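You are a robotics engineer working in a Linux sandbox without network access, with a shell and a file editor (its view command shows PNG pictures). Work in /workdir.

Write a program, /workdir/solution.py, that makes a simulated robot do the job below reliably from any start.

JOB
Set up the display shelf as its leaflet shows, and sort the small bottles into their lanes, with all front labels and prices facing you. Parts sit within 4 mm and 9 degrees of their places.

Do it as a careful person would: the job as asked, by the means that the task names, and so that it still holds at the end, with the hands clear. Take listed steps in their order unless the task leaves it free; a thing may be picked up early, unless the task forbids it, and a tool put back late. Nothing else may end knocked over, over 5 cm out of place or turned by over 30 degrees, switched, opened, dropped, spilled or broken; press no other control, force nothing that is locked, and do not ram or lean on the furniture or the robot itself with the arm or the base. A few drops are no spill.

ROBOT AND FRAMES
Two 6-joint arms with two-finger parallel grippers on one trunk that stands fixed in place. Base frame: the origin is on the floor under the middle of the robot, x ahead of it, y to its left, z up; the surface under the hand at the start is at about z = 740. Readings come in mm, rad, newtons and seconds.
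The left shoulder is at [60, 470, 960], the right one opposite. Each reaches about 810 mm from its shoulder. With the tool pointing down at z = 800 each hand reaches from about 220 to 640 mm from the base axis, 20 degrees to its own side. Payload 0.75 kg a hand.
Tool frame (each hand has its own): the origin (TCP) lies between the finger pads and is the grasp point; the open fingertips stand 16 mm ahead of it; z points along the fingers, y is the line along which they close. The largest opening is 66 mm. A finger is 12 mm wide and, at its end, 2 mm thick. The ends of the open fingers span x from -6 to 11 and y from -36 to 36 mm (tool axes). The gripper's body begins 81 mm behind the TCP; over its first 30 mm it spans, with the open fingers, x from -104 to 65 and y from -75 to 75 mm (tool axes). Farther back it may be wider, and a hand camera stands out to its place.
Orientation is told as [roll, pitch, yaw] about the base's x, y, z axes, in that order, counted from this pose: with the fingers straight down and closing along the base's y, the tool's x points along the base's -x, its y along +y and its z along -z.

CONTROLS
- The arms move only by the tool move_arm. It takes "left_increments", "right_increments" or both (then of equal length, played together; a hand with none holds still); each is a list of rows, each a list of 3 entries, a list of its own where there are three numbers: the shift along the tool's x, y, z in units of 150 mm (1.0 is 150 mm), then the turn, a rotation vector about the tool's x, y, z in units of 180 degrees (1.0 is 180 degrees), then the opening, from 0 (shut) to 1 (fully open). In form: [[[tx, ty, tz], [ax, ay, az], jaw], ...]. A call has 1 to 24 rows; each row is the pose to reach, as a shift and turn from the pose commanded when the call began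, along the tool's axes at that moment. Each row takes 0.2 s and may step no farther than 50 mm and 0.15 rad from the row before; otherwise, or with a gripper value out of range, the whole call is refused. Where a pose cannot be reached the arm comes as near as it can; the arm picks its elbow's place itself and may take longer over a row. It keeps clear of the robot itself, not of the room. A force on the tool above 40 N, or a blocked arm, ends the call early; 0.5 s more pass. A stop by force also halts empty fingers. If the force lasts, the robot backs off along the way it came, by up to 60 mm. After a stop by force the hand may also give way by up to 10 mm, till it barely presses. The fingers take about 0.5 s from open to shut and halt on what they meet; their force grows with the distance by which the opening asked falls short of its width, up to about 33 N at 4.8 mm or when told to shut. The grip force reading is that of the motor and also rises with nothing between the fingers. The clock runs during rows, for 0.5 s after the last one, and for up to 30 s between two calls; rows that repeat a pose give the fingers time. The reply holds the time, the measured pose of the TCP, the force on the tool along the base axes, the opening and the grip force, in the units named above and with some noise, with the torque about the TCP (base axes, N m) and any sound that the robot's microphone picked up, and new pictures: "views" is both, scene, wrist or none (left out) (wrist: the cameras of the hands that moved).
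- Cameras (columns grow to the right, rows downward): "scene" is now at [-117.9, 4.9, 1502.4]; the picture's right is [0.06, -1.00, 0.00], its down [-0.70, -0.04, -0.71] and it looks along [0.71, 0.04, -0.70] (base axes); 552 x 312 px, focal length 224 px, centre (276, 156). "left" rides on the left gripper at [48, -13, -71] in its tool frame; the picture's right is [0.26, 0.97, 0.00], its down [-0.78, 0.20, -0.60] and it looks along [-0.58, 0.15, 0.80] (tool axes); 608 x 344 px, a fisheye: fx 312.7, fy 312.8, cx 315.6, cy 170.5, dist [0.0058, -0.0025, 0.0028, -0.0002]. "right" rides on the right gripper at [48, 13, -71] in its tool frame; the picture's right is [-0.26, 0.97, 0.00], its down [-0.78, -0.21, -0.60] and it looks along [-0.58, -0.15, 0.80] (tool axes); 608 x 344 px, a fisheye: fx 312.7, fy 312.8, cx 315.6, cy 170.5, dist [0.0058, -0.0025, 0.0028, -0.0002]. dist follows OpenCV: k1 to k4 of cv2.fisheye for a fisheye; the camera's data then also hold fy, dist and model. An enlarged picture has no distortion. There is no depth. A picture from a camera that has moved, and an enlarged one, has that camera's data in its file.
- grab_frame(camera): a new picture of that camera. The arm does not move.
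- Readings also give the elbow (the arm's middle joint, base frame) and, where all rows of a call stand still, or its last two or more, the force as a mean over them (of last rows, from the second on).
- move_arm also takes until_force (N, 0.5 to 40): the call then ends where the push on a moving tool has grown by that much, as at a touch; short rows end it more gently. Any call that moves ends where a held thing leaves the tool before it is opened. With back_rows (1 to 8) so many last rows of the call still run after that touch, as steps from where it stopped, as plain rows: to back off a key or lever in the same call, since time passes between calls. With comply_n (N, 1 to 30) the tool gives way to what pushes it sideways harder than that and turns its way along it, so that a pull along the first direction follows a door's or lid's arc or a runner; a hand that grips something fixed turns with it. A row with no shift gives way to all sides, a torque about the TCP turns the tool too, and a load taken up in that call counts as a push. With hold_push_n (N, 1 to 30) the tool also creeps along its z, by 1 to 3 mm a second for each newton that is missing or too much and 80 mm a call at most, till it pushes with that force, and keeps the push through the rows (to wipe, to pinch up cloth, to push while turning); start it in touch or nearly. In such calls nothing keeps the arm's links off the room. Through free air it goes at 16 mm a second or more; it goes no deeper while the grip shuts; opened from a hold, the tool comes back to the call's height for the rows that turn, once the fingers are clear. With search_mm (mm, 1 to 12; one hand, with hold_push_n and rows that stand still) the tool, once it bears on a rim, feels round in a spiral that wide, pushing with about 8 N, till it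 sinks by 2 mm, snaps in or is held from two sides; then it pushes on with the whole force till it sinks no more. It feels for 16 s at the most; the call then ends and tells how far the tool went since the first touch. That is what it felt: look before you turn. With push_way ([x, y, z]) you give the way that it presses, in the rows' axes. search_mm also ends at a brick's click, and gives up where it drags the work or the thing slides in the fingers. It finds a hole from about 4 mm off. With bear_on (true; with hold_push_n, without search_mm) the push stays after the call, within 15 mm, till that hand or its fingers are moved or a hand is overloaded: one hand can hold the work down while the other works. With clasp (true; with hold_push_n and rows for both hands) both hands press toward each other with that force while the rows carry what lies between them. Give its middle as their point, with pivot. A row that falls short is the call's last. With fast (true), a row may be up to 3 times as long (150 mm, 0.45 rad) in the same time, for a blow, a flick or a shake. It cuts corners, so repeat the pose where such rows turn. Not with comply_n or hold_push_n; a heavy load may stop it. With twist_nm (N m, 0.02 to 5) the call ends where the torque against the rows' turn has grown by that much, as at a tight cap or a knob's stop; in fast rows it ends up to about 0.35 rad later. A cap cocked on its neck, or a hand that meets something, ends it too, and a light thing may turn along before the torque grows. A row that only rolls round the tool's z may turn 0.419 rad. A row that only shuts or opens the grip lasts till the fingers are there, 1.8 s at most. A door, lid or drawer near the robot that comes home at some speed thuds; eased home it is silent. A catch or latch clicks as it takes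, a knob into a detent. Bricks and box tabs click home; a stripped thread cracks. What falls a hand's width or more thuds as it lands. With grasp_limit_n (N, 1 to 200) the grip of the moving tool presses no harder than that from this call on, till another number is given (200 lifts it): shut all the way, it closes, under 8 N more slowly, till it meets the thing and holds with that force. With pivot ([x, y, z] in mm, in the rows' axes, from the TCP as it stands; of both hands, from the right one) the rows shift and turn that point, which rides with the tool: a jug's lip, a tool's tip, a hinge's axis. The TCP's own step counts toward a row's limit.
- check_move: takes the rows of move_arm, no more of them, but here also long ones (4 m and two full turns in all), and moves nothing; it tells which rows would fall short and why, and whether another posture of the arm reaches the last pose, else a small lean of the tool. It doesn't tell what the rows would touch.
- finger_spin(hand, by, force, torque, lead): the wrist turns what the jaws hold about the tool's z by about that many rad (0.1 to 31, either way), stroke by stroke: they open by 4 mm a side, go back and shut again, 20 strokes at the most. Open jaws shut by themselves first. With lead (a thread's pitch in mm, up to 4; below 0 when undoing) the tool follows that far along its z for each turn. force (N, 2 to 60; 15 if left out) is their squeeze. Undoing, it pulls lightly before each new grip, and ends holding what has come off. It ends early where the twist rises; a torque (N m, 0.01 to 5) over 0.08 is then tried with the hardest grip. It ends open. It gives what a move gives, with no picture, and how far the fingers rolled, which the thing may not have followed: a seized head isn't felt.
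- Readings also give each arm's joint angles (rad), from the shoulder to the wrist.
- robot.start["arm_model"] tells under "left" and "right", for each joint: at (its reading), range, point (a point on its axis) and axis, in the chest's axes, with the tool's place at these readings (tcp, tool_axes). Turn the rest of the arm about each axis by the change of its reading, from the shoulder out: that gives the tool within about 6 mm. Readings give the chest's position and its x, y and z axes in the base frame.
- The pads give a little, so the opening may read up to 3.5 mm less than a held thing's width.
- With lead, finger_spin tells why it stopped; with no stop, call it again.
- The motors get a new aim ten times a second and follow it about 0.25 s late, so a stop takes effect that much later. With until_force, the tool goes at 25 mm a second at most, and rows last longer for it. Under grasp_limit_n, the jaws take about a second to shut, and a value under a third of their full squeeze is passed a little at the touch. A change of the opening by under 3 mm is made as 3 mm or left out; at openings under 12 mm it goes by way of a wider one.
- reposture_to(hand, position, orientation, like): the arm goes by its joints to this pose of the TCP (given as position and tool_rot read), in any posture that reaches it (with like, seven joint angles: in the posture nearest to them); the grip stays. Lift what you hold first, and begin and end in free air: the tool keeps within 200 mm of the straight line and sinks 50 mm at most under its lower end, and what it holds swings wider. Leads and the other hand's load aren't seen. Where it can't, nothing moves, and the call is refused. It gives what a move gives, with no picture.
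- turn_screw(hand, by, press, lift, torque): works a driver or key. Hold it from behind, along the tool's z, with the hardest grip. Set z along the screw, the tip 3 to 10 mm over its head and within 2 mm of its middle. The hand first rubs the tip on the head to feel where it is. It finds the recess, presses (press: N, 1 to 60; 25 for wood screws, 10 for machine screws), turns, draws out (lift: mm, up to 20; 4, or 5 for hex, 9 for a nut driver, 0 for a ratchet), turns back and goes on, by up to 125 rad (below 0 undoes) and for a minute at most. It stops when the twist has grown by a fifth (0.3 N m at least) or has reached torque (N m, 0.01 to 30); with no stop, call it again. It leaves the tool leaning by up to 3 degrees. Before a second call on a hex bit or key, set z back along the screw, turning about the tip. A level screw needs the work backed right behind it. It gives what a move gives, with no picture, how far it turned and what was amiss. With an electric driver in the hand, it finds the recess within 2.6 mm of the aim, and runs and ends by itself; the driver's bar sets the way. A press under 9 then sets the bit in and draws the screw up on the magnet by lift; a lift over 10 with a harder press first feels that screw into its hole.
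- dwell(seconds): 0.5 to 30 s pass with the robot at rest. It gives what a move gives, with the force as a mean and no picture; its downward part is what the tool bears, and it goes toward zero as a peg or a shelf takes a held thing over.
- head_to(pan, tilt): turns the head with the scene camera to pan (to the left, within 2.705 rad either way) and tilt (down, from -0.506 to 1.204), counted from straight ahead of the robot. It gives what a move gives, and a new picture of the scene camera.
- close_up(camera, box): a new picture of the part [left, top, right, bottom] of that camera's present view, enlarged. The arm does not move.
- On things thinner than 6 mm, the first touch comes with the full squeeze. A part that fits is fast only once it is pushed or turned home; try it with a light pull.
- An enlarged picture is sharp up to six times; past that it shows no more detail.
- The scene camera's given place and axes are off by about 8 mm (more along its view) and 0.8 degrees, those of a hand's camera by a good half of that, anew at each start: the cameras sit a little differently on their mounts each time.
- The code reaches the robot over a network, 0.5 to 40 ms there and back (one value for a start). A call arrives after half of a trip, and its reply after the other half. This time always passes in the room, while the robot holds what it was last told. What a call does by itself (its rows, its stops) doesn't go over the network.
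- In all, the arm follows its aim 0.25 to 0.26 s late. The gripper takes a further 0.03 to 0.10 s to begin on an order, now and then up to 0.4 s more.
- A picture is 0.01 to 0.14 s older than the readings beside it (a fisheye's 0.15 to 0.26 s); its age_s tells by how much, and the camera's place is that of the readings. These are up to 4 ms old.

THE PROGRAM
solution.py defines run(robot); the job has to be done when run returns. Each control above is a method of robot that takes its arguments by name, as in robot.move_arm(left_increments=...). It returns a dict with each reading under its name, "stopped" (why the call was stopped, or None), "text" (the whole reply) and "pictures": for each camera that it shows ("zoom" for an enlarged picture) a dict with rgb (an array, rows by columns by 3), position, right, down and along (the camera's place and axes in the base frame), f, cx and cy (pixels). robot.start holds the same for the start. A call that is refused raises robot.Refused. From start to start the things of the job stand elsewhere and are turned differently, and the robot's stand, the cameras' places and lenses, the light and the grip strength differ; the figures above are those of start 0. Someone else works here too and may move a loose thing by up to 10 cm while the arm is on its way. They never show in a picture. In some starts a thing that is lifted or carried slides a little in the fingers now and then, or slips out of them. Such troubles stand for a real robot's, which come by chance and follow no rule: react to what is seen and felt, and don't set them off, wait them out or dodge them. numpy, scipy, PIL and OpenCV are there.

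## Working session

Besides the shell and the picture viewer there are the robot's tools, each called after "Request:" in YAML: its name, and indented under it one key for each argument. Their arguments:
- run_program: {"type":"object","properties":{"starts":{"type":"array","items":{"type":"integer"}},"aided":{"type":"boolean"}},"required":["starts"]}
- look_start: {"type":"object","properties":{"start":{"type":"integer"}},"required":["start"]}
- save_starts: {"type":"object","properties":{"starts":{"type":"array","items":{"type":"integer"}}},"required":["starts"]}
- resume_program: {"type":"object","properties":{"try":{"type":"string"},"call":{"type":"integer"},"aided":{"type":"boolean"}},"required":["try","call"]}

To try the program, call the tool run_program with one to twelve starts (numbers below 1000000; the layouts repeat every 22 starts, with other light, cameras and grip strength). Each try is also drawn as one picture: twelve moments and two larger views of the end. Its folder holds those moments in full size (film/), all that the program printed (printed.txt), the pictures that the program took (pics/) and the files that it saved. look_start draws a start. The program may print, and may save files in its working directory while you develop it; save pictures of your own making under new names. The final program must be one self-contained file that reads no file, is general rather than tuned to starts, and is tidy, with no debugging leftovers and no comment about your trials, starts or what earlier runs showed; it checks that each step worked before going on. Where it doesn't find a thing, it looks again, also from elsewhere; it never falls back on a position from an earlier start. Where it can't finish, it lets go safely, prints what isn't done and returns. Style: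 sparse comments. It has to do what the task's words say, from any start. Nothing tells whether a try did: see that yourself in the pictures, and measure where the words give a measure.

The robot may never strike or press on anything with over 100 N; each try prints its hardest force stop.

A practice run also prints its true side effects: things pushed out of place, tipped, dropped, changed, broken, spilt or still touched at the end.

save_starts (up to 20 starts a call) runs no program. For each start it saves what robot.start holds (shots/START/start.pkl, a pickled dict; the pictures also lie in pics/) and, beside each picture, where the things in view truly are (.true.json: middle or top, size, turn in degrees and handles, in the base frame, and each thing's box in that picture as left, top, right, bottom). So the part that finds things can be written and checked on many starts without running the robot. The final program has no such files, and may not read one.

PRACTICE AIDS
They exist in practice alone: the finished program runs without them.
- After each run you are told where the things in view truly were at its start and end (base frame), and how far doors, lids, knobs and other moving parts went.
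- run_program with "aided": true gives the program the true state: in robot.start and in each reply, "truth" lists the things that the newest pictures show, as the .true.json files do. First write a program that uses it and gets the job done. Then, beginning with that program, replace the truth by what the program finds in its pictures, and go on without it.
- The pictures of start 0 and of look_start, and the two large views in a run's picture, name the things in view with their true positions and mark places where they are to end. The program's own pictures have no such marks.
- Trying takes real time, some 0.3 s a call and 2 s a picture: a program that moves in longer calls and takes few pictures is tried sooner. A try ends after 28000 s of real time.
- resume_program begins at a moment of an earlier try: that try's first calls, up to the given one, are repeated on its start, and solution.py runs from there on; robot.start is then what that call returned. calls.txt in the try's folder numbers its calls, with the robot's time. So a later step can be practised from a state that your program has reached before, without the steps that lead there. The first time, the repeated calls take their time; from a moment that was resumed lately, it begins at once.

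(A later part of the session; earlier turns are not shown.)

```bash
cd /workdir && cat src/g_job.py
```

```text
# ---------------------------------------------------------------- handling

SLIDE, CREEP = spread(4, 0.1, 4, 0.1, 5, 0.2), spread(0.4, 0.1, 0.4, 0.12, 0.5, 0.15)


def wander(kind):
    """How a part may be off when it is left standing: a plate within its slot's plane, a bottle on its floor."""
    return spread(0.3, 2, 2, 1.5, 0.7, 0.2) if kind.cap is None else spread(2, 2, 0.3, 0.5, 0.5, 3)


def foot_of(part):
    half = part.shape.high[1] if part.kind.cap is None else 0
    return np.array([(0, half, 0), (0, -half, 0)])


def foot_error(part, seat):
    """How far the ends of a part's foot are from their places, in the seat's axes."""
    return apply(inv(seat.T) @ part.T, foot_of(part)) - foot_of(part)


def sits(part, seat, distance, degrees):
    middle = pose(z=part.shape.high[2] / 2)
    off, angle = apart(part.T @ middle, seat.T @ middle)
    return off < distance and angle < degrees * DEG


def pinched(kind, local):
    """A part's pose in the hand, once the fingers have centred it and squared it to their pads."""
    if kind.cap is None:
        pivot, turn = np.array([FINGER_X, 0, 7]), np.cross(local[:3, 0], (0, np.sign(local[1, 0]), 0))
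        pivot -= local[:3, 0] * apply(inv(local), pivot)[0]
    else:
        pivot, turn = apply(local, kind.cap), np.cross(local[:3, 2], local[:3, 2] * (1, 0, 1))
    return pose(*pivot * (1, 0, 1), turn=turn) @ pose(*-pivot) @ local


def hover(part, hand):
    """The hand's pose lifted till its fingertips are clear above a part."""
    tips = apply(hand, finger_shape(0).edges[:, 0])[:, 2].min()
    return pose(z=np.clip(apply(part.T, part.shape.skin)[:, 2].max() + 14 - tips, 25, 70)) @ hand


class Handler:
    """Moves the hands, and picks up and puts down parts."""

    def __init__(self, site):
        self.site, self.arms, self.resting = site, site.arms, set()

    def clear_view(self):
        for arm in self.arms:
            here = arm.hand.T[:2, 3]
            arm.go(pose(*here - 80 * unit(here - arm.shoulder[:2, 3]), 1080) @ DOWN, free=False)
            arm.go(arm.rest, free=False)
            arm.anchor()
            self.resting.add(arm)

    def travel(self, arm, goal, margins=(18, 10, 4)):
        """Moves an empty hand to a pose, with the other arm out of the way."""
        if goal is not arm.rest:
            self.rest(*(other for other in self.arms if other is not arm))
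            self.resting.discard(arm)
        relief = Relief(self.site.things())
        for margin in margins:
            path = find_path(arm, arm.hand.T, goal, arm.hand.shape.skin, relief, margin)
            if path:
                for waypoint in legs(arm, path + [goal]):
                    arm.go(waypoint, 1.0 if margin > 15 else 0.5)
                return
        raise Trouble(f"the {arm.side} hand has no free way")

    def rest(self, *arms):
        for arm in arms:
            if arm not in self.resting:
                self.travel(arm, arm.rest)
                arm.anchor()
                self.resting.add(arm)

    def calibrate(self, arm):
        """Looks at the fingers and the shelf from several postures, which shows the arm's and its camera's errors."""
        site, side = self.site, np.sign(arm.shoulder[1, 3])
        views = [(-70, 110, 190, 0, -5), (-10, 170, 160, -70, 0), (-60, 40, 150, 25, 0), (-70, 120, 110, -40, 25),
                 (-40, 130, 130, -20, -15), (-90, 150, 170, -30, 10), (-50, 90, 210, 10, 0)]
        seen = 0
        for x, y, z, spin, tilt in views:
            goal = site.fixtures["shelf"].T @ pose(x, side * y, z) @ about("z", side * spin * DEG)
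            goal = goal @ about("y", -tilt * DEG) @ DOWN
            for _ in range(8):
                if arm.solve(goal[None])[1][0] < 0.12:
                    away = unit(goal[:3, 3] - arm.shoulder[:3, 3])
                    goal[:3, :3] = pose(turn=np.cross(away, (0, 0, 0.12)))[:3, :3] @ goal[:3, :3]
                    goal[:2, 3] -= 12 * away[:2]
            margin = 25 if seen else 45
            goals = raised(goal, range(0, 100, 10))
            free = Relief(site.things()).admits(arm, goals, arm.hand.shape.skin, margin)
            if not free.any():
                continue
            self.travel(arm, goals[free.argmax()], (margin, margin - 8))
            shot = site.hand_shot(arm)
            fingers = fit(shot, [arm.hand], lambda: [(arm.hand.shape, arm.hand.T)], 0.5) or 0
            seen += (site.fit(shot, site.landmarks(), 0.6) or 0) >= 0.6 and fingers >= 0.5
            if seen == 4:
                return
        if seen < 2:
            raise Trouble(f"the {arm.side} hand's camera does not find the shelf")

    def settle(self, arm, goal, points, tolerance, tries=5):
        """Corrects the hand till these points of it are where the goal has them; height counts less."""
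        for _ in range(tries):
            off = norm((apply(goal, points) - apply(arm.hand.T, points)) * (1, 1, 0.45), axis=-1).max()
            if off < tolerance and apart(goal, arm.hand.T)[1] < 1.5 * DEG:
                break
            arm.go(goal, 0.35)

    def look_at(self, arm, part, wider, centre=np.eye(4)):
        """Tells whether the head's and the hand's camera find a part about where it is thought to be."""
        site = self.site
        return bool(site.spot([site.scene_shot(part), site.hand_look(arm)], part, wider, centre))

    def pick(self, arm, part, grasp):
        site, kind, planned = self.site, part.kind, part.T
        arm.opening = approach_opening(kind, grasp)
        self.travel(arm, hover(part, part.T @ grasp))
        part.loosen(spread(0.5, 0.5, 0.1, 0.1, 0.1, 0.3))
        if not self.look_at(arm, part, spread(3, 3, 0.1, 0.1, 0.1, 4)):
            site.parts.remove(part)
            raise Trouble(f"the {part.name} is not where it was")
        if apart(part.T, planned)[0] > 8 or apart(part.T, planned)[1] > 10 * DEG:
            return
        self.settle(arm, hover(part, part.T @ grasp), (0, 0, 10), 3.0)
        self.settle(arm, part.T @ grasp, (0, 0, 10), 1.5)
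        arm.grip(0)
        if not max(kind.thickness - 5, 0.8) < arm.width < kind.thickness + 5:
            arm.grip(approach_opening(kind, grasp))
            raise Trouble(f"the fingers missed the {part.name}")
        arm.held = part
        part.reset(pinched(kind, inv(arm.hand.T) @ part.T), np.zeros(6), arm.hand)
        part.loosen(spread(1, 0.6, 1, 0.7, 1.5, 0.4 if kind.cap is None else 1.5), inv(part.local))
        arm.go(pose(z=30) @ arm.hand.T, 0.25, free=False)
        self.look_at_held(arm)

    def look_at_held(self, arm):
        part = arm.held
        part.loosen(CREEP * (1 if part.kind.cap is None else 2), inv(part.local))
        if arm.width < 0.8 or not self.look_at(arm, part, SLIDE, inv(part.local)):
            raise Trouble(f"the {part.name} is not seen in the fingers")

    def carry(self, arm, seat):
        """Brings a held part over a seat; tells whether it stayed as it was in the fingers."""
        part, held = arm.held, arm.held.local
        for margin in (18, 12, 8):
            path = carry_path(arm, part.kind, arm.hand.T, inv(held), seat, Relief(self.site.things(part)), margin)
            for waypoint in legs(arm, path or []):
                arm.go(waypoint, 0.7 if margin > 10 else 0.4)
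                self.look_at_held(arm)
                if apart(held, part.local)[0] > 6 or apart(held, part.local)[1] > 8 * DEG:
                    return False
            if path:
                return True
        raise Trouble(f"there is no free way for the {part.name}")

    def put(self, arm, seat):
        part = arm.held
        for attempt in range(4):
            for offset in seat.approach[-2 if attempt else 1:]:
                self.settle(arm, seat.at(offset) @ inv(part.local), apply(part.local, foot_of(part)), 2.0)
                self.look_at_held(arm)
                tolerance = 1.0 if offset is seat.approach[-1] else 2.0
                self.settle(arm, seat.at(offset) @ inv(part.local), apply(part.local, foot_of(part)), tolerance, 7)
            for depth in (3, 7, 11):
                arm.go(seat.at((0, 0, -depth)) @ inv(part.local), 0.15, free=False)
                if foot_error(part, seat)[:, 2].max() < 2:
                    break
            self.look_at_held(arm)
            if (np.abs(foot_error(part, seat)) < (2.2, 2.2, 3.5)).all():
                return self.release(arm, seat)
        self.settle(arm, seat.at(seat.approach[-2]) @ inv(part.local), (0, 0, 0), 3.0)
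        raise Trouble(f"the {part.name} does not go into its place")

    def release(self, arm, seat):
        part, arm.held = arm.held, None
        base = np.eye(4) if seat.holder is None else seat.holder.T
        part.reset(inv(base) @ part.T, spread(1.5, 1.5, 1.5, 2, 2, 2), seat.holder)
        part.pin(seat.holder, seat.local, seat.play)
        arm.go(arm.hand.T, free=False)
        arm.grip(approach_opening(part.kind))
        arm.go(hover(part, arm.hand.T), 0.35)
        if not self.look_at(arm, part, wander(part.kind)):
            self.site.parts.remove(part)
            raise Trouble(f"the {part.name} did not stay where it was put")


def legs(arm, path):
    return [waypoint for last, waypoint in zip([arm.hand.T] + path, path) if not np.allclose(last, waypoint, atol=1e-3)]


# ---------------------------------------------------------------- the job

@dataclass(eq=False)
class Step:
    kind: Kind
    seat: Seat
    place: str
    part: Part = None

    def both_ways(self, seats):
        return [seat.turned(angle) for seat in seats for angle in (0, np.pi)[:1 + self.kind.reversible]]

    def met_by(self, part, distance=3.0, degrees=6.0):
        return any(sits(part, seat, distance, degrees) for seat in self.both_ways([self.seat]))


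class Job:
    def __init__(self, robot):
        self.site = Site(robot)
        self.arms, self.handler, self.steps = self.site.arms, Handler(self.site), []

    def run(self):
        self.handler.clear_view()
        complete = self.site.search(self.site.overview())
        if "shelf" not in self.site.fixtures or self.site.order is None:
            complete = self.look_around()
        if "shelf" not in self.site.fixtures or self.site.order is None:
            raise Trouble("the shelf or its leaflet is not to be found")
        for arm in self.arms:
            self.handler.calibrate(arm)
        if not complete:
            self.look_around()
        self.steps = self.leaflet_steps()
        for _ in range(3):
            for step in self.steps:
                self.do(step)
            self.review()
            if all(step.part for step in self.steps):
                return

    def leaflet_steps(self):
        """Within each of the leaflet's steps the place farthest from the stock comes first."""
        site, shelf = self.site, self.site.fixtures["shelf"]
        drop_in = [(-5, 0, 46), (-4, 0, 16), (-0.5, 0, 15)]
        dividers = [Step(DIVIDER, Seat(shelf, pose(DIVIDER_X, y - LANE / 2, DECK) @ about("z", np.pi / 2), drop_in, SLOT_PLAY),
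                         f"right of lane {lane + 1}") for lane, y in enumerate(LANES[:-1])]
        guard = [Step(GUARD, Seat(shelf, pose(0, 0, DECK), [(-3, 0, 72), (-1, 0, 42), (0, 0, 29)], SLOT_PLAY), "in its slot")]
        tickets = [Step(TICKETS[k], Seat(shelf, pose(TICKET_X, y, DECK), SLOT_APPROACH, SLOT_PLAY), f"at lane {lane + 1}")
                   for lane, (k, y) in enumerate(zip(site.order, LANES))]
        for group, name in ((dividers, "divider stand"), (tickets, "ticket stand")):
            group.sort(key=lambda step: -apart(step.seat.T, site.fixtures.get(name, shelf).T)[0])
        lower = [(-25, -10, 75), (-5, 0, 66), (-5, 0, 19), (0, 0, 17), (0, 0, 4)]
        return dividers + guard + tickets + [
            Step(BOTTLES[k], Seat(shelf, pose(x, y, DECK), lower, BOTTLE_PLAY), f"in the {row} of lane {lane + 1}")
            for lane, (k, y) in enumerate(zip(site.order, LANES)) for x, row in zip(BOTTLE_XS, ("back", "middle", "front"))]

    def relays(self, step, part):
        """Free seats where a part can be set down for a new grip: slots for plates, bare table for bottles."""
        site = self.site
        if part.kind.cap is not None:
            places = np.array([pose(*place) for place in site.bare]).reshape(-1, 4, 4)
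            places = places[Relief(site.things(part)).clears(places, np.array([(0, 0, 61)]), 60)]
            chosen = {norm(places[:, :2, 3] - (290, y), axis=1).argmin() for y in (-160, 0, 160) if len(places)}
            return [Seat(None, places[k] @ turn, [(0, 0, 30), (0, 0, 6)], BOTTLE_PLAY)
                    for k in chosen for turn in turns_on(0, range(0, 360, 30))]
        seats = [other.seat for other in self.steps if np.array_equal(other.kind.shape.high, part.shape.high)]
        seats += [Seat(site.fixtures[name], pose(x, y, STAND_FLOOR), SLOT_APPROACH, SLOT_PLAY)
                  for name, (_, _, kinds, slots) in STANDS.items() if part.kind in kinds and name in site.fixtures
                  for x, y in slots]
        return step.both_ways([seat for seat in seats if seat is not step.seat and all(
            apart(other.T, seat.T)[0] > 15 for other in site.parts if other is not part)])

    def plan(self, step, part):
        return plan_hop(self.arms, part, step.both_ways([step.seat]), self.relays(step, part),
                        Relief(self.site.things(part)), self.site.camera.T[:3, 3])

    def loose(self):
        return [part for part in self.site.parts if all(part is not step.part for step in self.steps)]

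    def do(self, step):
        """Works on a step till its part sits in its place."""
        troubles = 0
        for _ in range(30):
            arm = next((arm for arm in self.arms if arm.held), None)
            parts = [arm.held] if arm else [part for part in self.loose() if part.kind is step.kind]
            step.part = step.part or next((part for part in parts if not arm and step.met_by(part)), None)
            if step.part:
                return
            try:
                parts = [part for part in parts if step.met_by(part, 30, 360)] or parts
                hop = min(filter(None, (self.plan(step, part) for part in parts)), key=lambda hop: hop.cost, default=None)
                if not hop:
                    raise Trouble(f"no {step.kind.name} can be brought {step.place}")
                if not arm:
                    self.handler.pick(hop.arm, hop.part, hop.grasp)
                elif self.handler.carry(arm, hop.seat):
                    self.handler.put(arm, hop.seat)
            except Trouble as trouble:
                print(f"Trouble: {trouble}.")
                troubles += 1
                self.recover()
                if troubles > 5:
                    break
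        raise Trouble(f"the {step.kind.name} does not get {step.place}")

    def recover(self):
        for arm in self.arms:
            if arm.held:
                arm.grip(0)
                if arm.width > 0.8:
                    return
                self.site.parts.remove(arm.held)
                arm.held = None
        self.review()

    def review(self):
        """Checks every part with the arms out of the way, and searches for those that are gone."""
        site = self.site
        self.handler.rest(*self.arms)
        waiting = list(site.parts)
        while waiting:
            group = [part for part in waiting if apart(part.T, waiting[0].T)[0] < 220]
            shot = site.scene_shot(*group)
            for part in group:
                waiting.remove(part)
                if site.spot([shot], part, wander(part.kind)) is False:
                    site.parts.remove(part)
        for step in self.steps:
            if step.part not in site.parts or not step.met_by(step.part, 3.6, 8.0):
                step.part = None
        if any(map(site.lacks, STOCK)):
            self.look_around()

    def look_around(self):
        """Searches with the head's camera, and then with the hands' cameras from above."""
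        site = self.site
        self.handler.rest(*self.arms)
        if site.search(site.overview()):
            return True
        for arm, (x, y, spin) in itertools.product(self.arms, ((480, 420, 0), (440, 200, -40), (280, 300, 0))):
            side = np.sign(arm.shoulder[1, 3])
            self.handler.travel(arm, pose(x, side * y, 1040) @ about("z", side * spin * DEG) @ about("y", 0.1) @ DOWN)
            if site.search(site.hand_look(arm)):
                return True
        return False

    def leave(self):
        """Sets down what a hand still holds, as low as it can, and clears the hands."""
        for arm in self.arms:
            if arm.held:
                part = arm.held
                lower = raised(arm.hand.T, range(0, -300, -3))
                points = np.vstack([arm.hand.shape.skin, apply(part.local, part.shape.skin)])
                free = Relief(self.site.things(part)).admits(arm, lower, points, 0)
                arm.go(lower[max(free.argmin() - 1, 0)], 0.3, free=False)
                part.reset(part.T, UPRIGHT)
                arm.held = None
                arm.grip(approach_opening(part.kind))
        self.handler.rest(*self.arms)


def run(robot):
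    job = Job(robot)
    for stage in (job.run, job.leave):
        try:
            stage()
        except Trouble as trouble:
            print(f"Stopped: {trouble}.")
    undone = [f"the {step.kind.name} {step.place}" for step in job.steps if not step.part]
    print("The display is set up." if job.steps and not undone else "Not done: " + (", ".join(undone) or "the whole job"))
```

```bash
cd /workdir && cat dev/debug.py dev/ed.py dev/held.py dev/fake.py dev/lib.py ev.sh seg.sh; ls; ls runs 2>/dev/null | tail -20
```

```text
# ================================================================ dev only
import pickle, traceback, os, sys
np.set_printoptions(suppress=True, precision=1, linewidth=200)
_LOG = open('log.txt', 'w', buffering=1); _S = dict(n=0, t=0., truth=[], shots=0, site=None, t0=time.time())
os.makedirs('snap', exist_ok=True)
def dbg(*a): print('[%d %.0f]' % (_S['n'], _S['t']), *a, file=_LOG)
def six(T): return np.r_[T[:3, 3], turn_of(T) / DEG]
class Spy:
    def __init__(s, r): s.r, s.start, s.Refused = r, r.start, r.Refused
    def __getattr__(s, name):
        def call(**k):
            _S['n'] += 1
            r = getattr(s.r, name)(**k); _S['t'] = r.get('time', _S['t']); _S['last'] = r
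            if r.get('truth'): _S['truth'] = r['truth']
            if r.get('stopped') or any(w in r['text'] for w in ('reach', 'sound', 'thud', 'heard')): dbg('TEXT', r['stopped'], [l for l in r['text'].split('\n') if not l.startswith(('left_', 'right_', 'chest', 'head', 'time'))])
            return r
        return call
def true_err(part):
    c = apply(part.T, (0, 0, part.shape.high[2] / 2)); w = part.name.split()
    ts = [t for t in _S['truth'] if w[0] in t['name'] and ('ticket' in t['name']) == ('ticket' in part.name)]
    if not ts: return ''
    t = min(ts, key=lambda t: norm(c - t['centre']))
    if norm(c - t['centre']) > 25: return ''
    return 'est-true %s yaw %.0f tilt %.0f/%s' % (c - t['centre'], (yaw_of(part.T) / DEG - t['yaw'] - 90 + 180) % 360 - 180, lean_of(part.T) / DEG, t.get('tilt'))
def _wrap(cls, name, after=None, before=None):
    f = getattr(cls, name)
    def g(*a, **k):
        c = before(*a, **k) if before else None
        r = f(*a, **k)
        if after: after(c, r, *a, **k)
        return r
    setattr(cls, name, g)
def _snap(shot):
    s = _S['site']
    if s is None or not hasattr(shot, 'id'): return
    fr = list(s.fixtures.values()) + s.parts
    pickle.dump(dict(f=shot.f, centre=shot.centre, cam=shot.camera.T, name=shot.camera.name, things=[(t.name, t.T) for t in fr], truth=_S['truth'], q={a.side: (a.hand.q, a.way, a.camera.local, a.shoulder) for a in s.arms},
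        arms=[(a.side, a.hand.T, a.width, [T for _, T in a.bodies()], fr.index(a.held) if a.held in fr else None) for a in s.arms]), open('snap/%d.pkl' % shot.id, 'wb'))
def _shot(c, shot, site, *a, **k):
    _S['site'] = site; shot.id = _S['n'] if shot.size[0] < 700 else 10000 + _S['n']
    cv2.imwrite('snap/%d.png' % shot.id, shot.rgb[..., ::-1].astype(np.uint8)); _snap(shot)
_wrap(Site, 'close_up', _shot); _wrap(Site, 'overview', _shot)
_fit = fit
def fit(shot, things, bodies, least, keep=True):
    A = inv(shot.camera.T) @ things[0].T; C = shot.camera.T; t = time.process_time()
    r = _fit(shot, things, bodies, least)
    d = six(inv(A) @ inv(shot.camera.T) @ things[0].T) if len(things) == 1 else six(inv(C) @ shot.camera.T)
    if keep:
        dbg('   fit', shot.camera.name, things[0].name if len(things) == 1 else '%d things' % len(things), r and round(r, 2), *(['FAIL'] if r is None or r < least else [d]), true_err(things[0]) if isinstance(things[0], Part) else '', '%.1fs' % (time.process_time() - t))
        _snap(shot)
    return r
def _go(c, r, arm, goal, pace=1., free=True, **k):
    dbg('      go', arm.side, goal[:3, 3].round(), 'err', arm.hand.T[:3, 3] - goal[:3, 3], turn_of(arm.hand.T @ inv(goal)) / DEG, 'w', arm.width, '' if free else 'F%s' % _S['last'].get(arm.side + '_force'))
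_wrap(Arm, 'go', _go)
_wrap(Arm, 'grip', lambda c, r, arm, o, *a, **k: dbg('   grip', arm.side, o, arm.width, _S['last'].get(arm.side + '_finger_force'), 'shift', six(inv(c) @ arm.hand.T)), lambda arm, *a, **k: arm.hand.T)
_wrap(Handler, 'pick', None, lambda job, arm, part, grasp: dbg('PICK', arm.side, part.name, six(part.T).round(), 'tool z', (part.T @ grasp)[:3, 2].round(2).tolist(), 'x', (part.T @ grasp)[:3, 0].round(2).tolist(), 'at', grasp[:3, 3].round(), 'room %.2f' % arm.solve((part.T @ grasp)[None])[1][0]))
_wrap(Handler, 'carry', None, lambda job, arm, seat: dbg('CARRY', arm.side, arm.held.name, six(seat.T).round()))
_wrap(Handler, 'put', None, lambda job, arm, seat: dbg('  put'))
_wrap(Handler, 'look_at_held', lambda L, r, job, arm: (apart(L, arm.held.local)[0] > 4 or apart(L, arm.held.local)[1] > .05) and dbg('SLID', six(inv(L) @ arm.held.local)), lambda job, arm: arm.held.local)
_wrap(Handler, 'release', lambda p, r, job, arm, seat: dbg('DONE', p.name, six(inv(seat.T) @ p.T), true_err(p), 'wall %.0f cpu %.0f' % (time.time() - _S['t0'], time.process_time())),
      lambda job, arm, seat: dbg('   release', foot_error(arm.held, seat).ravel(), six(inv(seat.T) @ arm.held.T)[3:]) or arm.held)
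_wrap(Job, 'plan', lambda t, h, job, step, part: dbg('  plan', part.name, h and round(h.cost, 1), '%.1fs' % (time.process_time() - t)), lambda *a: time.process_time())
_wrap(Site, 'read_label', lambda y, r, s, shot, p: dbg('   label %.0f doubt %.0f' % ((yaw_of(p.T) - y) / DEG, p.doubt / DEG)), lambda s, shot, p: yaw_of(p.T))
_wrap(Site, 'search', lambda c, r, s, v: dbg('SEARCH', v.id, r, len(s.fixtures), {k.name for k in STOCK if s.lacks(k)}, s.order))
def _rev(c, r, job):
    dbg('REVIEW', ' '.join('%s' % (s.part and '%.1f/%.0f' % min((apart(s.part.T @ pose(z=s.part.shape.high[2] / 2), e.T @ pose(z=s.part.shape.high[2] / 2))[0].round(1), apart(s.part.T, e.T)[1] / DEG) for e in s.both_ways([s.seat]))) for s in job.steps), 'shelf', six(job.site.fixtures['shelf'].T))
_wrap(Job, 'review', _rev)
_print = print
def print(*a, **k):
    if 'file' not in k: dbg('PRINT', *a)
    if 'file' in k or not str(a[0]).startswith('Trouble'): _print(*(str(x)[:2000 if k else 150] for x in a), **k)
_run = run
def run(robot):
    try: _run(Spy(robot))
    except Exception: dbg(traceback.format_exc()); _print(traceback.format_exc()[-400:])
import sys
def sub(f,*pairs):
    s=open('/workdir/'+f).read()
    for a,b in zip(pairs[::2],pairs[1::2]):
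        assert s.count(a)==1,(f,s.count(a),a); s=s.replace(a,b)
    open('/workdir/'+f,'w').write(s)
def cut(f,a,b,new):
    s=open('/workdir/'+f).read(); i=s.index(a); j=s.index(b,i+1) if b else len(s)
    open('/workdir/'+f,'w').write(s[:i]+new+s[j:])
from snap import *
import lib
def pairs(run):
    ids=sorted(int(os.path.basename(f)[:-4]) for f in glob.glob(f'/workdir/runs/{run}/snap/*.pkl')); out=[]
    for i in ids:
        if i+1 not in ids: continue
        d=pickle.load(open(f'/workdir/runs/{run}/snap/{i+1}.pkl','rb')); h=[h for *_,h in d['arms'] if h is not None]
        if d['name']=='scene' or not h: continue
        def err(n,T):
            c=apply(T,(0,0,shape_of(n).high[2]/2)); ts=[t for t in d['truth'] if n.split()[0] in t['name'] and ('ticket' in t['name'])==('ticket' in n)]
            if not ts: return None,None
            t=min(ts,key=lambda t:norm(c-t['centre'])); return c-t['centre'],t
        offs=[err(n,T)[0] for k,(n,T) in enumerate(d['things']) if n in KINDS and KINDS[n].cap is None and k!=h[0]]
        off=np.median([o for o in offs if o is not None and norm(o)<20],0); n,T=d['things'][h[0]]; e,t=err(n,T)
        if e is None or norm(e-off)>12 or abs(lean_of(T)/DEG-t['tilt'])>2 or t['tilt']>2.5: continue
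        out.append((run,i,h[0],pose(*(off-e)*(norm(e-off)>1.6))@T))
    return out
class S(Site):
    def __init__(s): pass
    def bodies(s,camera,but=None): return [(t.shape,t.T) for t in s.th if t is not but]+s.rob[camera]
    def fit(s,shot,things,least=.45): r=Site.fit(s,shot,things,least); s.log.append(r); return r
def trial(run,i,k,T,slide):
    s=S(); s.belief=B=Belief(); a,da=load(run,i,B); b,d=load(run,i+1,B); s.rob={a.camera:da['rob'],b.camera:d['rob']}; s.log=[]
    H=[x[1] for x in d['arms'] if x[0]==d['name']][0]
    p=Part(B,KINDS[d['things'][k][0]],pose(z=slide)@T,np.zeros(6)); s.th=d['th']; s.th[k]=p; s.parts=[t for t in s.th if t.name in KINDS]; C=inv(p.T)@H
    p.loosen(spread(.7,.4,.7,.4,.8,.3),C); ok=s.spot([a,b],p,SLIDE,C)
    return ok,norm(apply(p.T,foot_of(p))-apply(T,foot_of(p)),axis=1).max(),s.log,p.name
if __name__=='__main__':
    if not os.path.exists('held.pkl'): pickle.dump([x for r in ('014_start0','014_start1','014_start3','014_start5') for x in pairs(r)],open('held.pkl','wb'))
    P=pickle.load(open('held.pkl','rb'))[::int(sys.argv[1])]
    for slide in map(float,sys.argv[2:]):
        R={}
        for x in P:
            r=trial(*x,slide); R.setdefault(r[3],[]).append((x,r))
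        for n,v in R.items():
            q=lambda j:np.percentile([r[2][j] for _,r in v if r[2][j] is not None] or [0],(5,50)).round(2)
            print(slide,n,len(v),'scene',q(0),'hand',q(1),'lost',[x[0][-1]+':%d'%x[1] for x,r in v if not r[0]][:6],'bad',[x[0][-1]+':%d=%.0f'%(x[1],r[1]) for x,r in v if r[0] and r[1]>3][:8],sum(r[1]>3 for x,r in v))
from lib import *
class Fake:
    def __init__(s,run):
        s.d=d=pickle.load(open(f'/workdir/runs/{run}/tiles.pkl','rb')); s.start=d['start']; L=d['lens']; s.n=0
        s.f=L['f']*5.5; s.c=np.array([L['cx'],L['cy']])*5.5-.5; J=np.full((1716,3036,3),np.nan,np.float32)
        for rgb,f,c in d['tiles'][::-1]:
            k=s.f/f; P=cv2.warpAffine(rgb.astype(np.float32),np.c_[np.eye(2)*k,s.c-c*k],J.shape[1::-1],flags=cv2.INTER_CUBIC,borderValue=3*[np.nan]); b=np.isfinite(J+P)
            J=np.where(np.isnan(J),P*(J[b].sum()+1)/(P[b].sum()+1),J)
        s.J=J[tuple(distance_transform_edt(np.isnan(J[...,0]),return_indices=True)[1])]
    def head_to(s,**k): return dict(pictures=dict(scene=s.d['lens']))
    def close_up(s,camera,box):
        s.n+=1;L=s.d['lens']; z=552/(box[2]-box[0]); f=L['f']*z; c=(np.array([L['cx'],L['cy']])-box[:2])*z; k=f/s.f
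        return dict(pictures=dict(zoom=dict(rgb=cv2.warpAffine(s.J,np.c_[np.eye(2)*k,c-.5-s.c*k],(552,312)).clip(0,255),f=f,cx=c[0],cy=c[1])))
def site_of(run):
    r=Fake(run); site=Site(r)
    for a in site.arms: a.read(r.d['last'])
    return r,site
if __name__=='__main__':
  verbose='v' in sys.argv
  if verbose:
    _f=fit
    last=[0];_d=detect
    def detect(*a,**k):
        r=_d(*a,**k); print('\nDET',' '.join('%.2f(%d,%d)'%(s,T[0,3],T[1,3]) for s,T in r[:7]),end=''); return r
    def fit(shot,things,bodies,least):
        a=things[0].name[:4]+'(%d,%d)'%tuple(things[0].T[:2,3]); r=_f(shot,things,bodies,least)
        print(('; '+a if a!=last[0] else '')+' %d'%((r or 0)*100),end=''); last[0]=a; return r
  import lib; lib.fit=fit; lib.detect=detect
  for S in sys.argv[1:]:
    if S=='v': continue
    r,site=site_of('012_start'+S); t=time.time(); o=site.overview(); ok=site.search(o)
    print(S,ok,list(site.fixtures),len(site.parts),'lacks',{k.name for k in STOCK if site.lacks(k)},'order',site.order,'bare',len(site.bare),'pics',r.n,'%.0fs'%(time.time()-t))
    E=[]
    for t in r.start['truth']:
        p=min(site.parts,key=lambda p:norm(apply(p.T,(0,0,p.shape.high[2]/2))-t['centre']))
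        E.append(np.r_[apply(p.T,(0,0,p.shape.high[2]/2))-t['centre'],(yaw_of(p.T)/DEG-t['yaw'])%(180 if p.kind.reversible else 360)-90])
        if p.name not in t['name']: print('WRONG',p.name,t['name'])
    print(np.array(E).T[[0,1,3]].round().astype(int)); print([(p.name[:3],round(yaw_of(p.T)/DEG),round(p.doubt/DEG)) for p in site.parts if p.kind.cap is not None and (p.T[1,3]<0 or p.kind.round)])
    cv2.imwrite(f'/workdir/m{S}.png',overlay(o,[*site.fixtures.values(),*site.parts],site.bodies(site.camera),1.6)[...,::-1])
import os; os.environ["OMP_NUM_THREADS"]="1"; os.environ["OPENBLAS_NUM_THREADS"]="1"
import sys, glob, pickle, types, time
sys.path.insert(0,'/workdir')
for _f in sorted(glob.glob('/workdir/src/[a-y]_*.py')): exec(compile(open(_f).read(),_f,'exec'))
from mont import mont
np.set_printoptions(suppress=True,precision=2,linewidth=170)
def reading(r,h):
    T=pose(*r[h+'_position']);T[:3,:3]=Rotation.from_euler('xyz',r[h+'_tool_rot']).as_matrix()@np.diag([-1.,1,-1]);return T
def campose(c):
    T=pose(*c['position']);T[:3,:3]=Rotation.from_matrix(np.array([c['right'],c['down'],c['along']]).T).as_matrix();return T
def six(T): return np.r_[T[:3,3],turn_of(T)/DEG]
def overlay(shot,things,bodies,s=1):
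    shot.smooth=cv2.GaussianBlur(shot.rgb,(0,0),.7)
    im=cv2.resize(shot.rgb.astype(np.uint8),None,fx=s,fy=s,interpolation=cv2.INTER_CUBIC)
    o=Outline(shot,[(t.shape,t.T) for t in things],bodies,most=2000)
    if len(o.pixels):
        off,w=o.measure(o.pixels,3)
        for p,a,b in zip((o.pixels+.5)*s-.5,off,w):
            cv2.circle(im,(int(round(p[0])),int(round(p[1]))),1,(0,255,0) if b>.3 and abs(a)<1 else (255,255,0) if b>.3 else (255,0,255),-1)
    return im
#!/bin/bash
# ev.sh RUN [pattern]
grep -E "${2:-SEARCH|PICK|SLID|DONE|PRINT|TEXT|REVIEW|Trace|Error}" /workdir/runs/$1/log.txt | sed -E 's/ +/ /g; s/\[ /[/g; s/\. / /g; s/\.\]/]/g; s/ wall.*//' | cut -c1-${3:-170}
#!/bin/bash
# seg.sh RUN from to [grep -v pattern]
awk -v a=$2 -v b=$3 '{n=substr($1,2)+0} n>=a&&n<=b' /workdir/runs/$1/log.txt | grep -vE "${4:-zzz}" | sed -E 's/^\[([0-9]+) [0-9]+\]/\1/; s/ +/ /g; s/\[ /[/g; s/\. / /g; s/\.? ?\]/]/g; s/ wall.*//; s/ [0-9.]+s$//; s/-0([] ])/0\1/g; s/([[ -])0\./\1./g; s/ cleaner//; s/est-true/e/' | cut -c1-${5:-150}
all.txt
build.sh
crop.py
dev
ev.sh
f.png
m.png
mont.py
pics
runs
seg.sh
shots
solution.py
src
start0
008_start3
009_start3
010_start25
010_start3
011_start12
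011_start47
012_start66
012_start68
012_start71
012_start74
012_start76
012_start79
012_start83
012_start87
013_start1
013_start3
014_start0
014_start1
014_start3
014_start5
```

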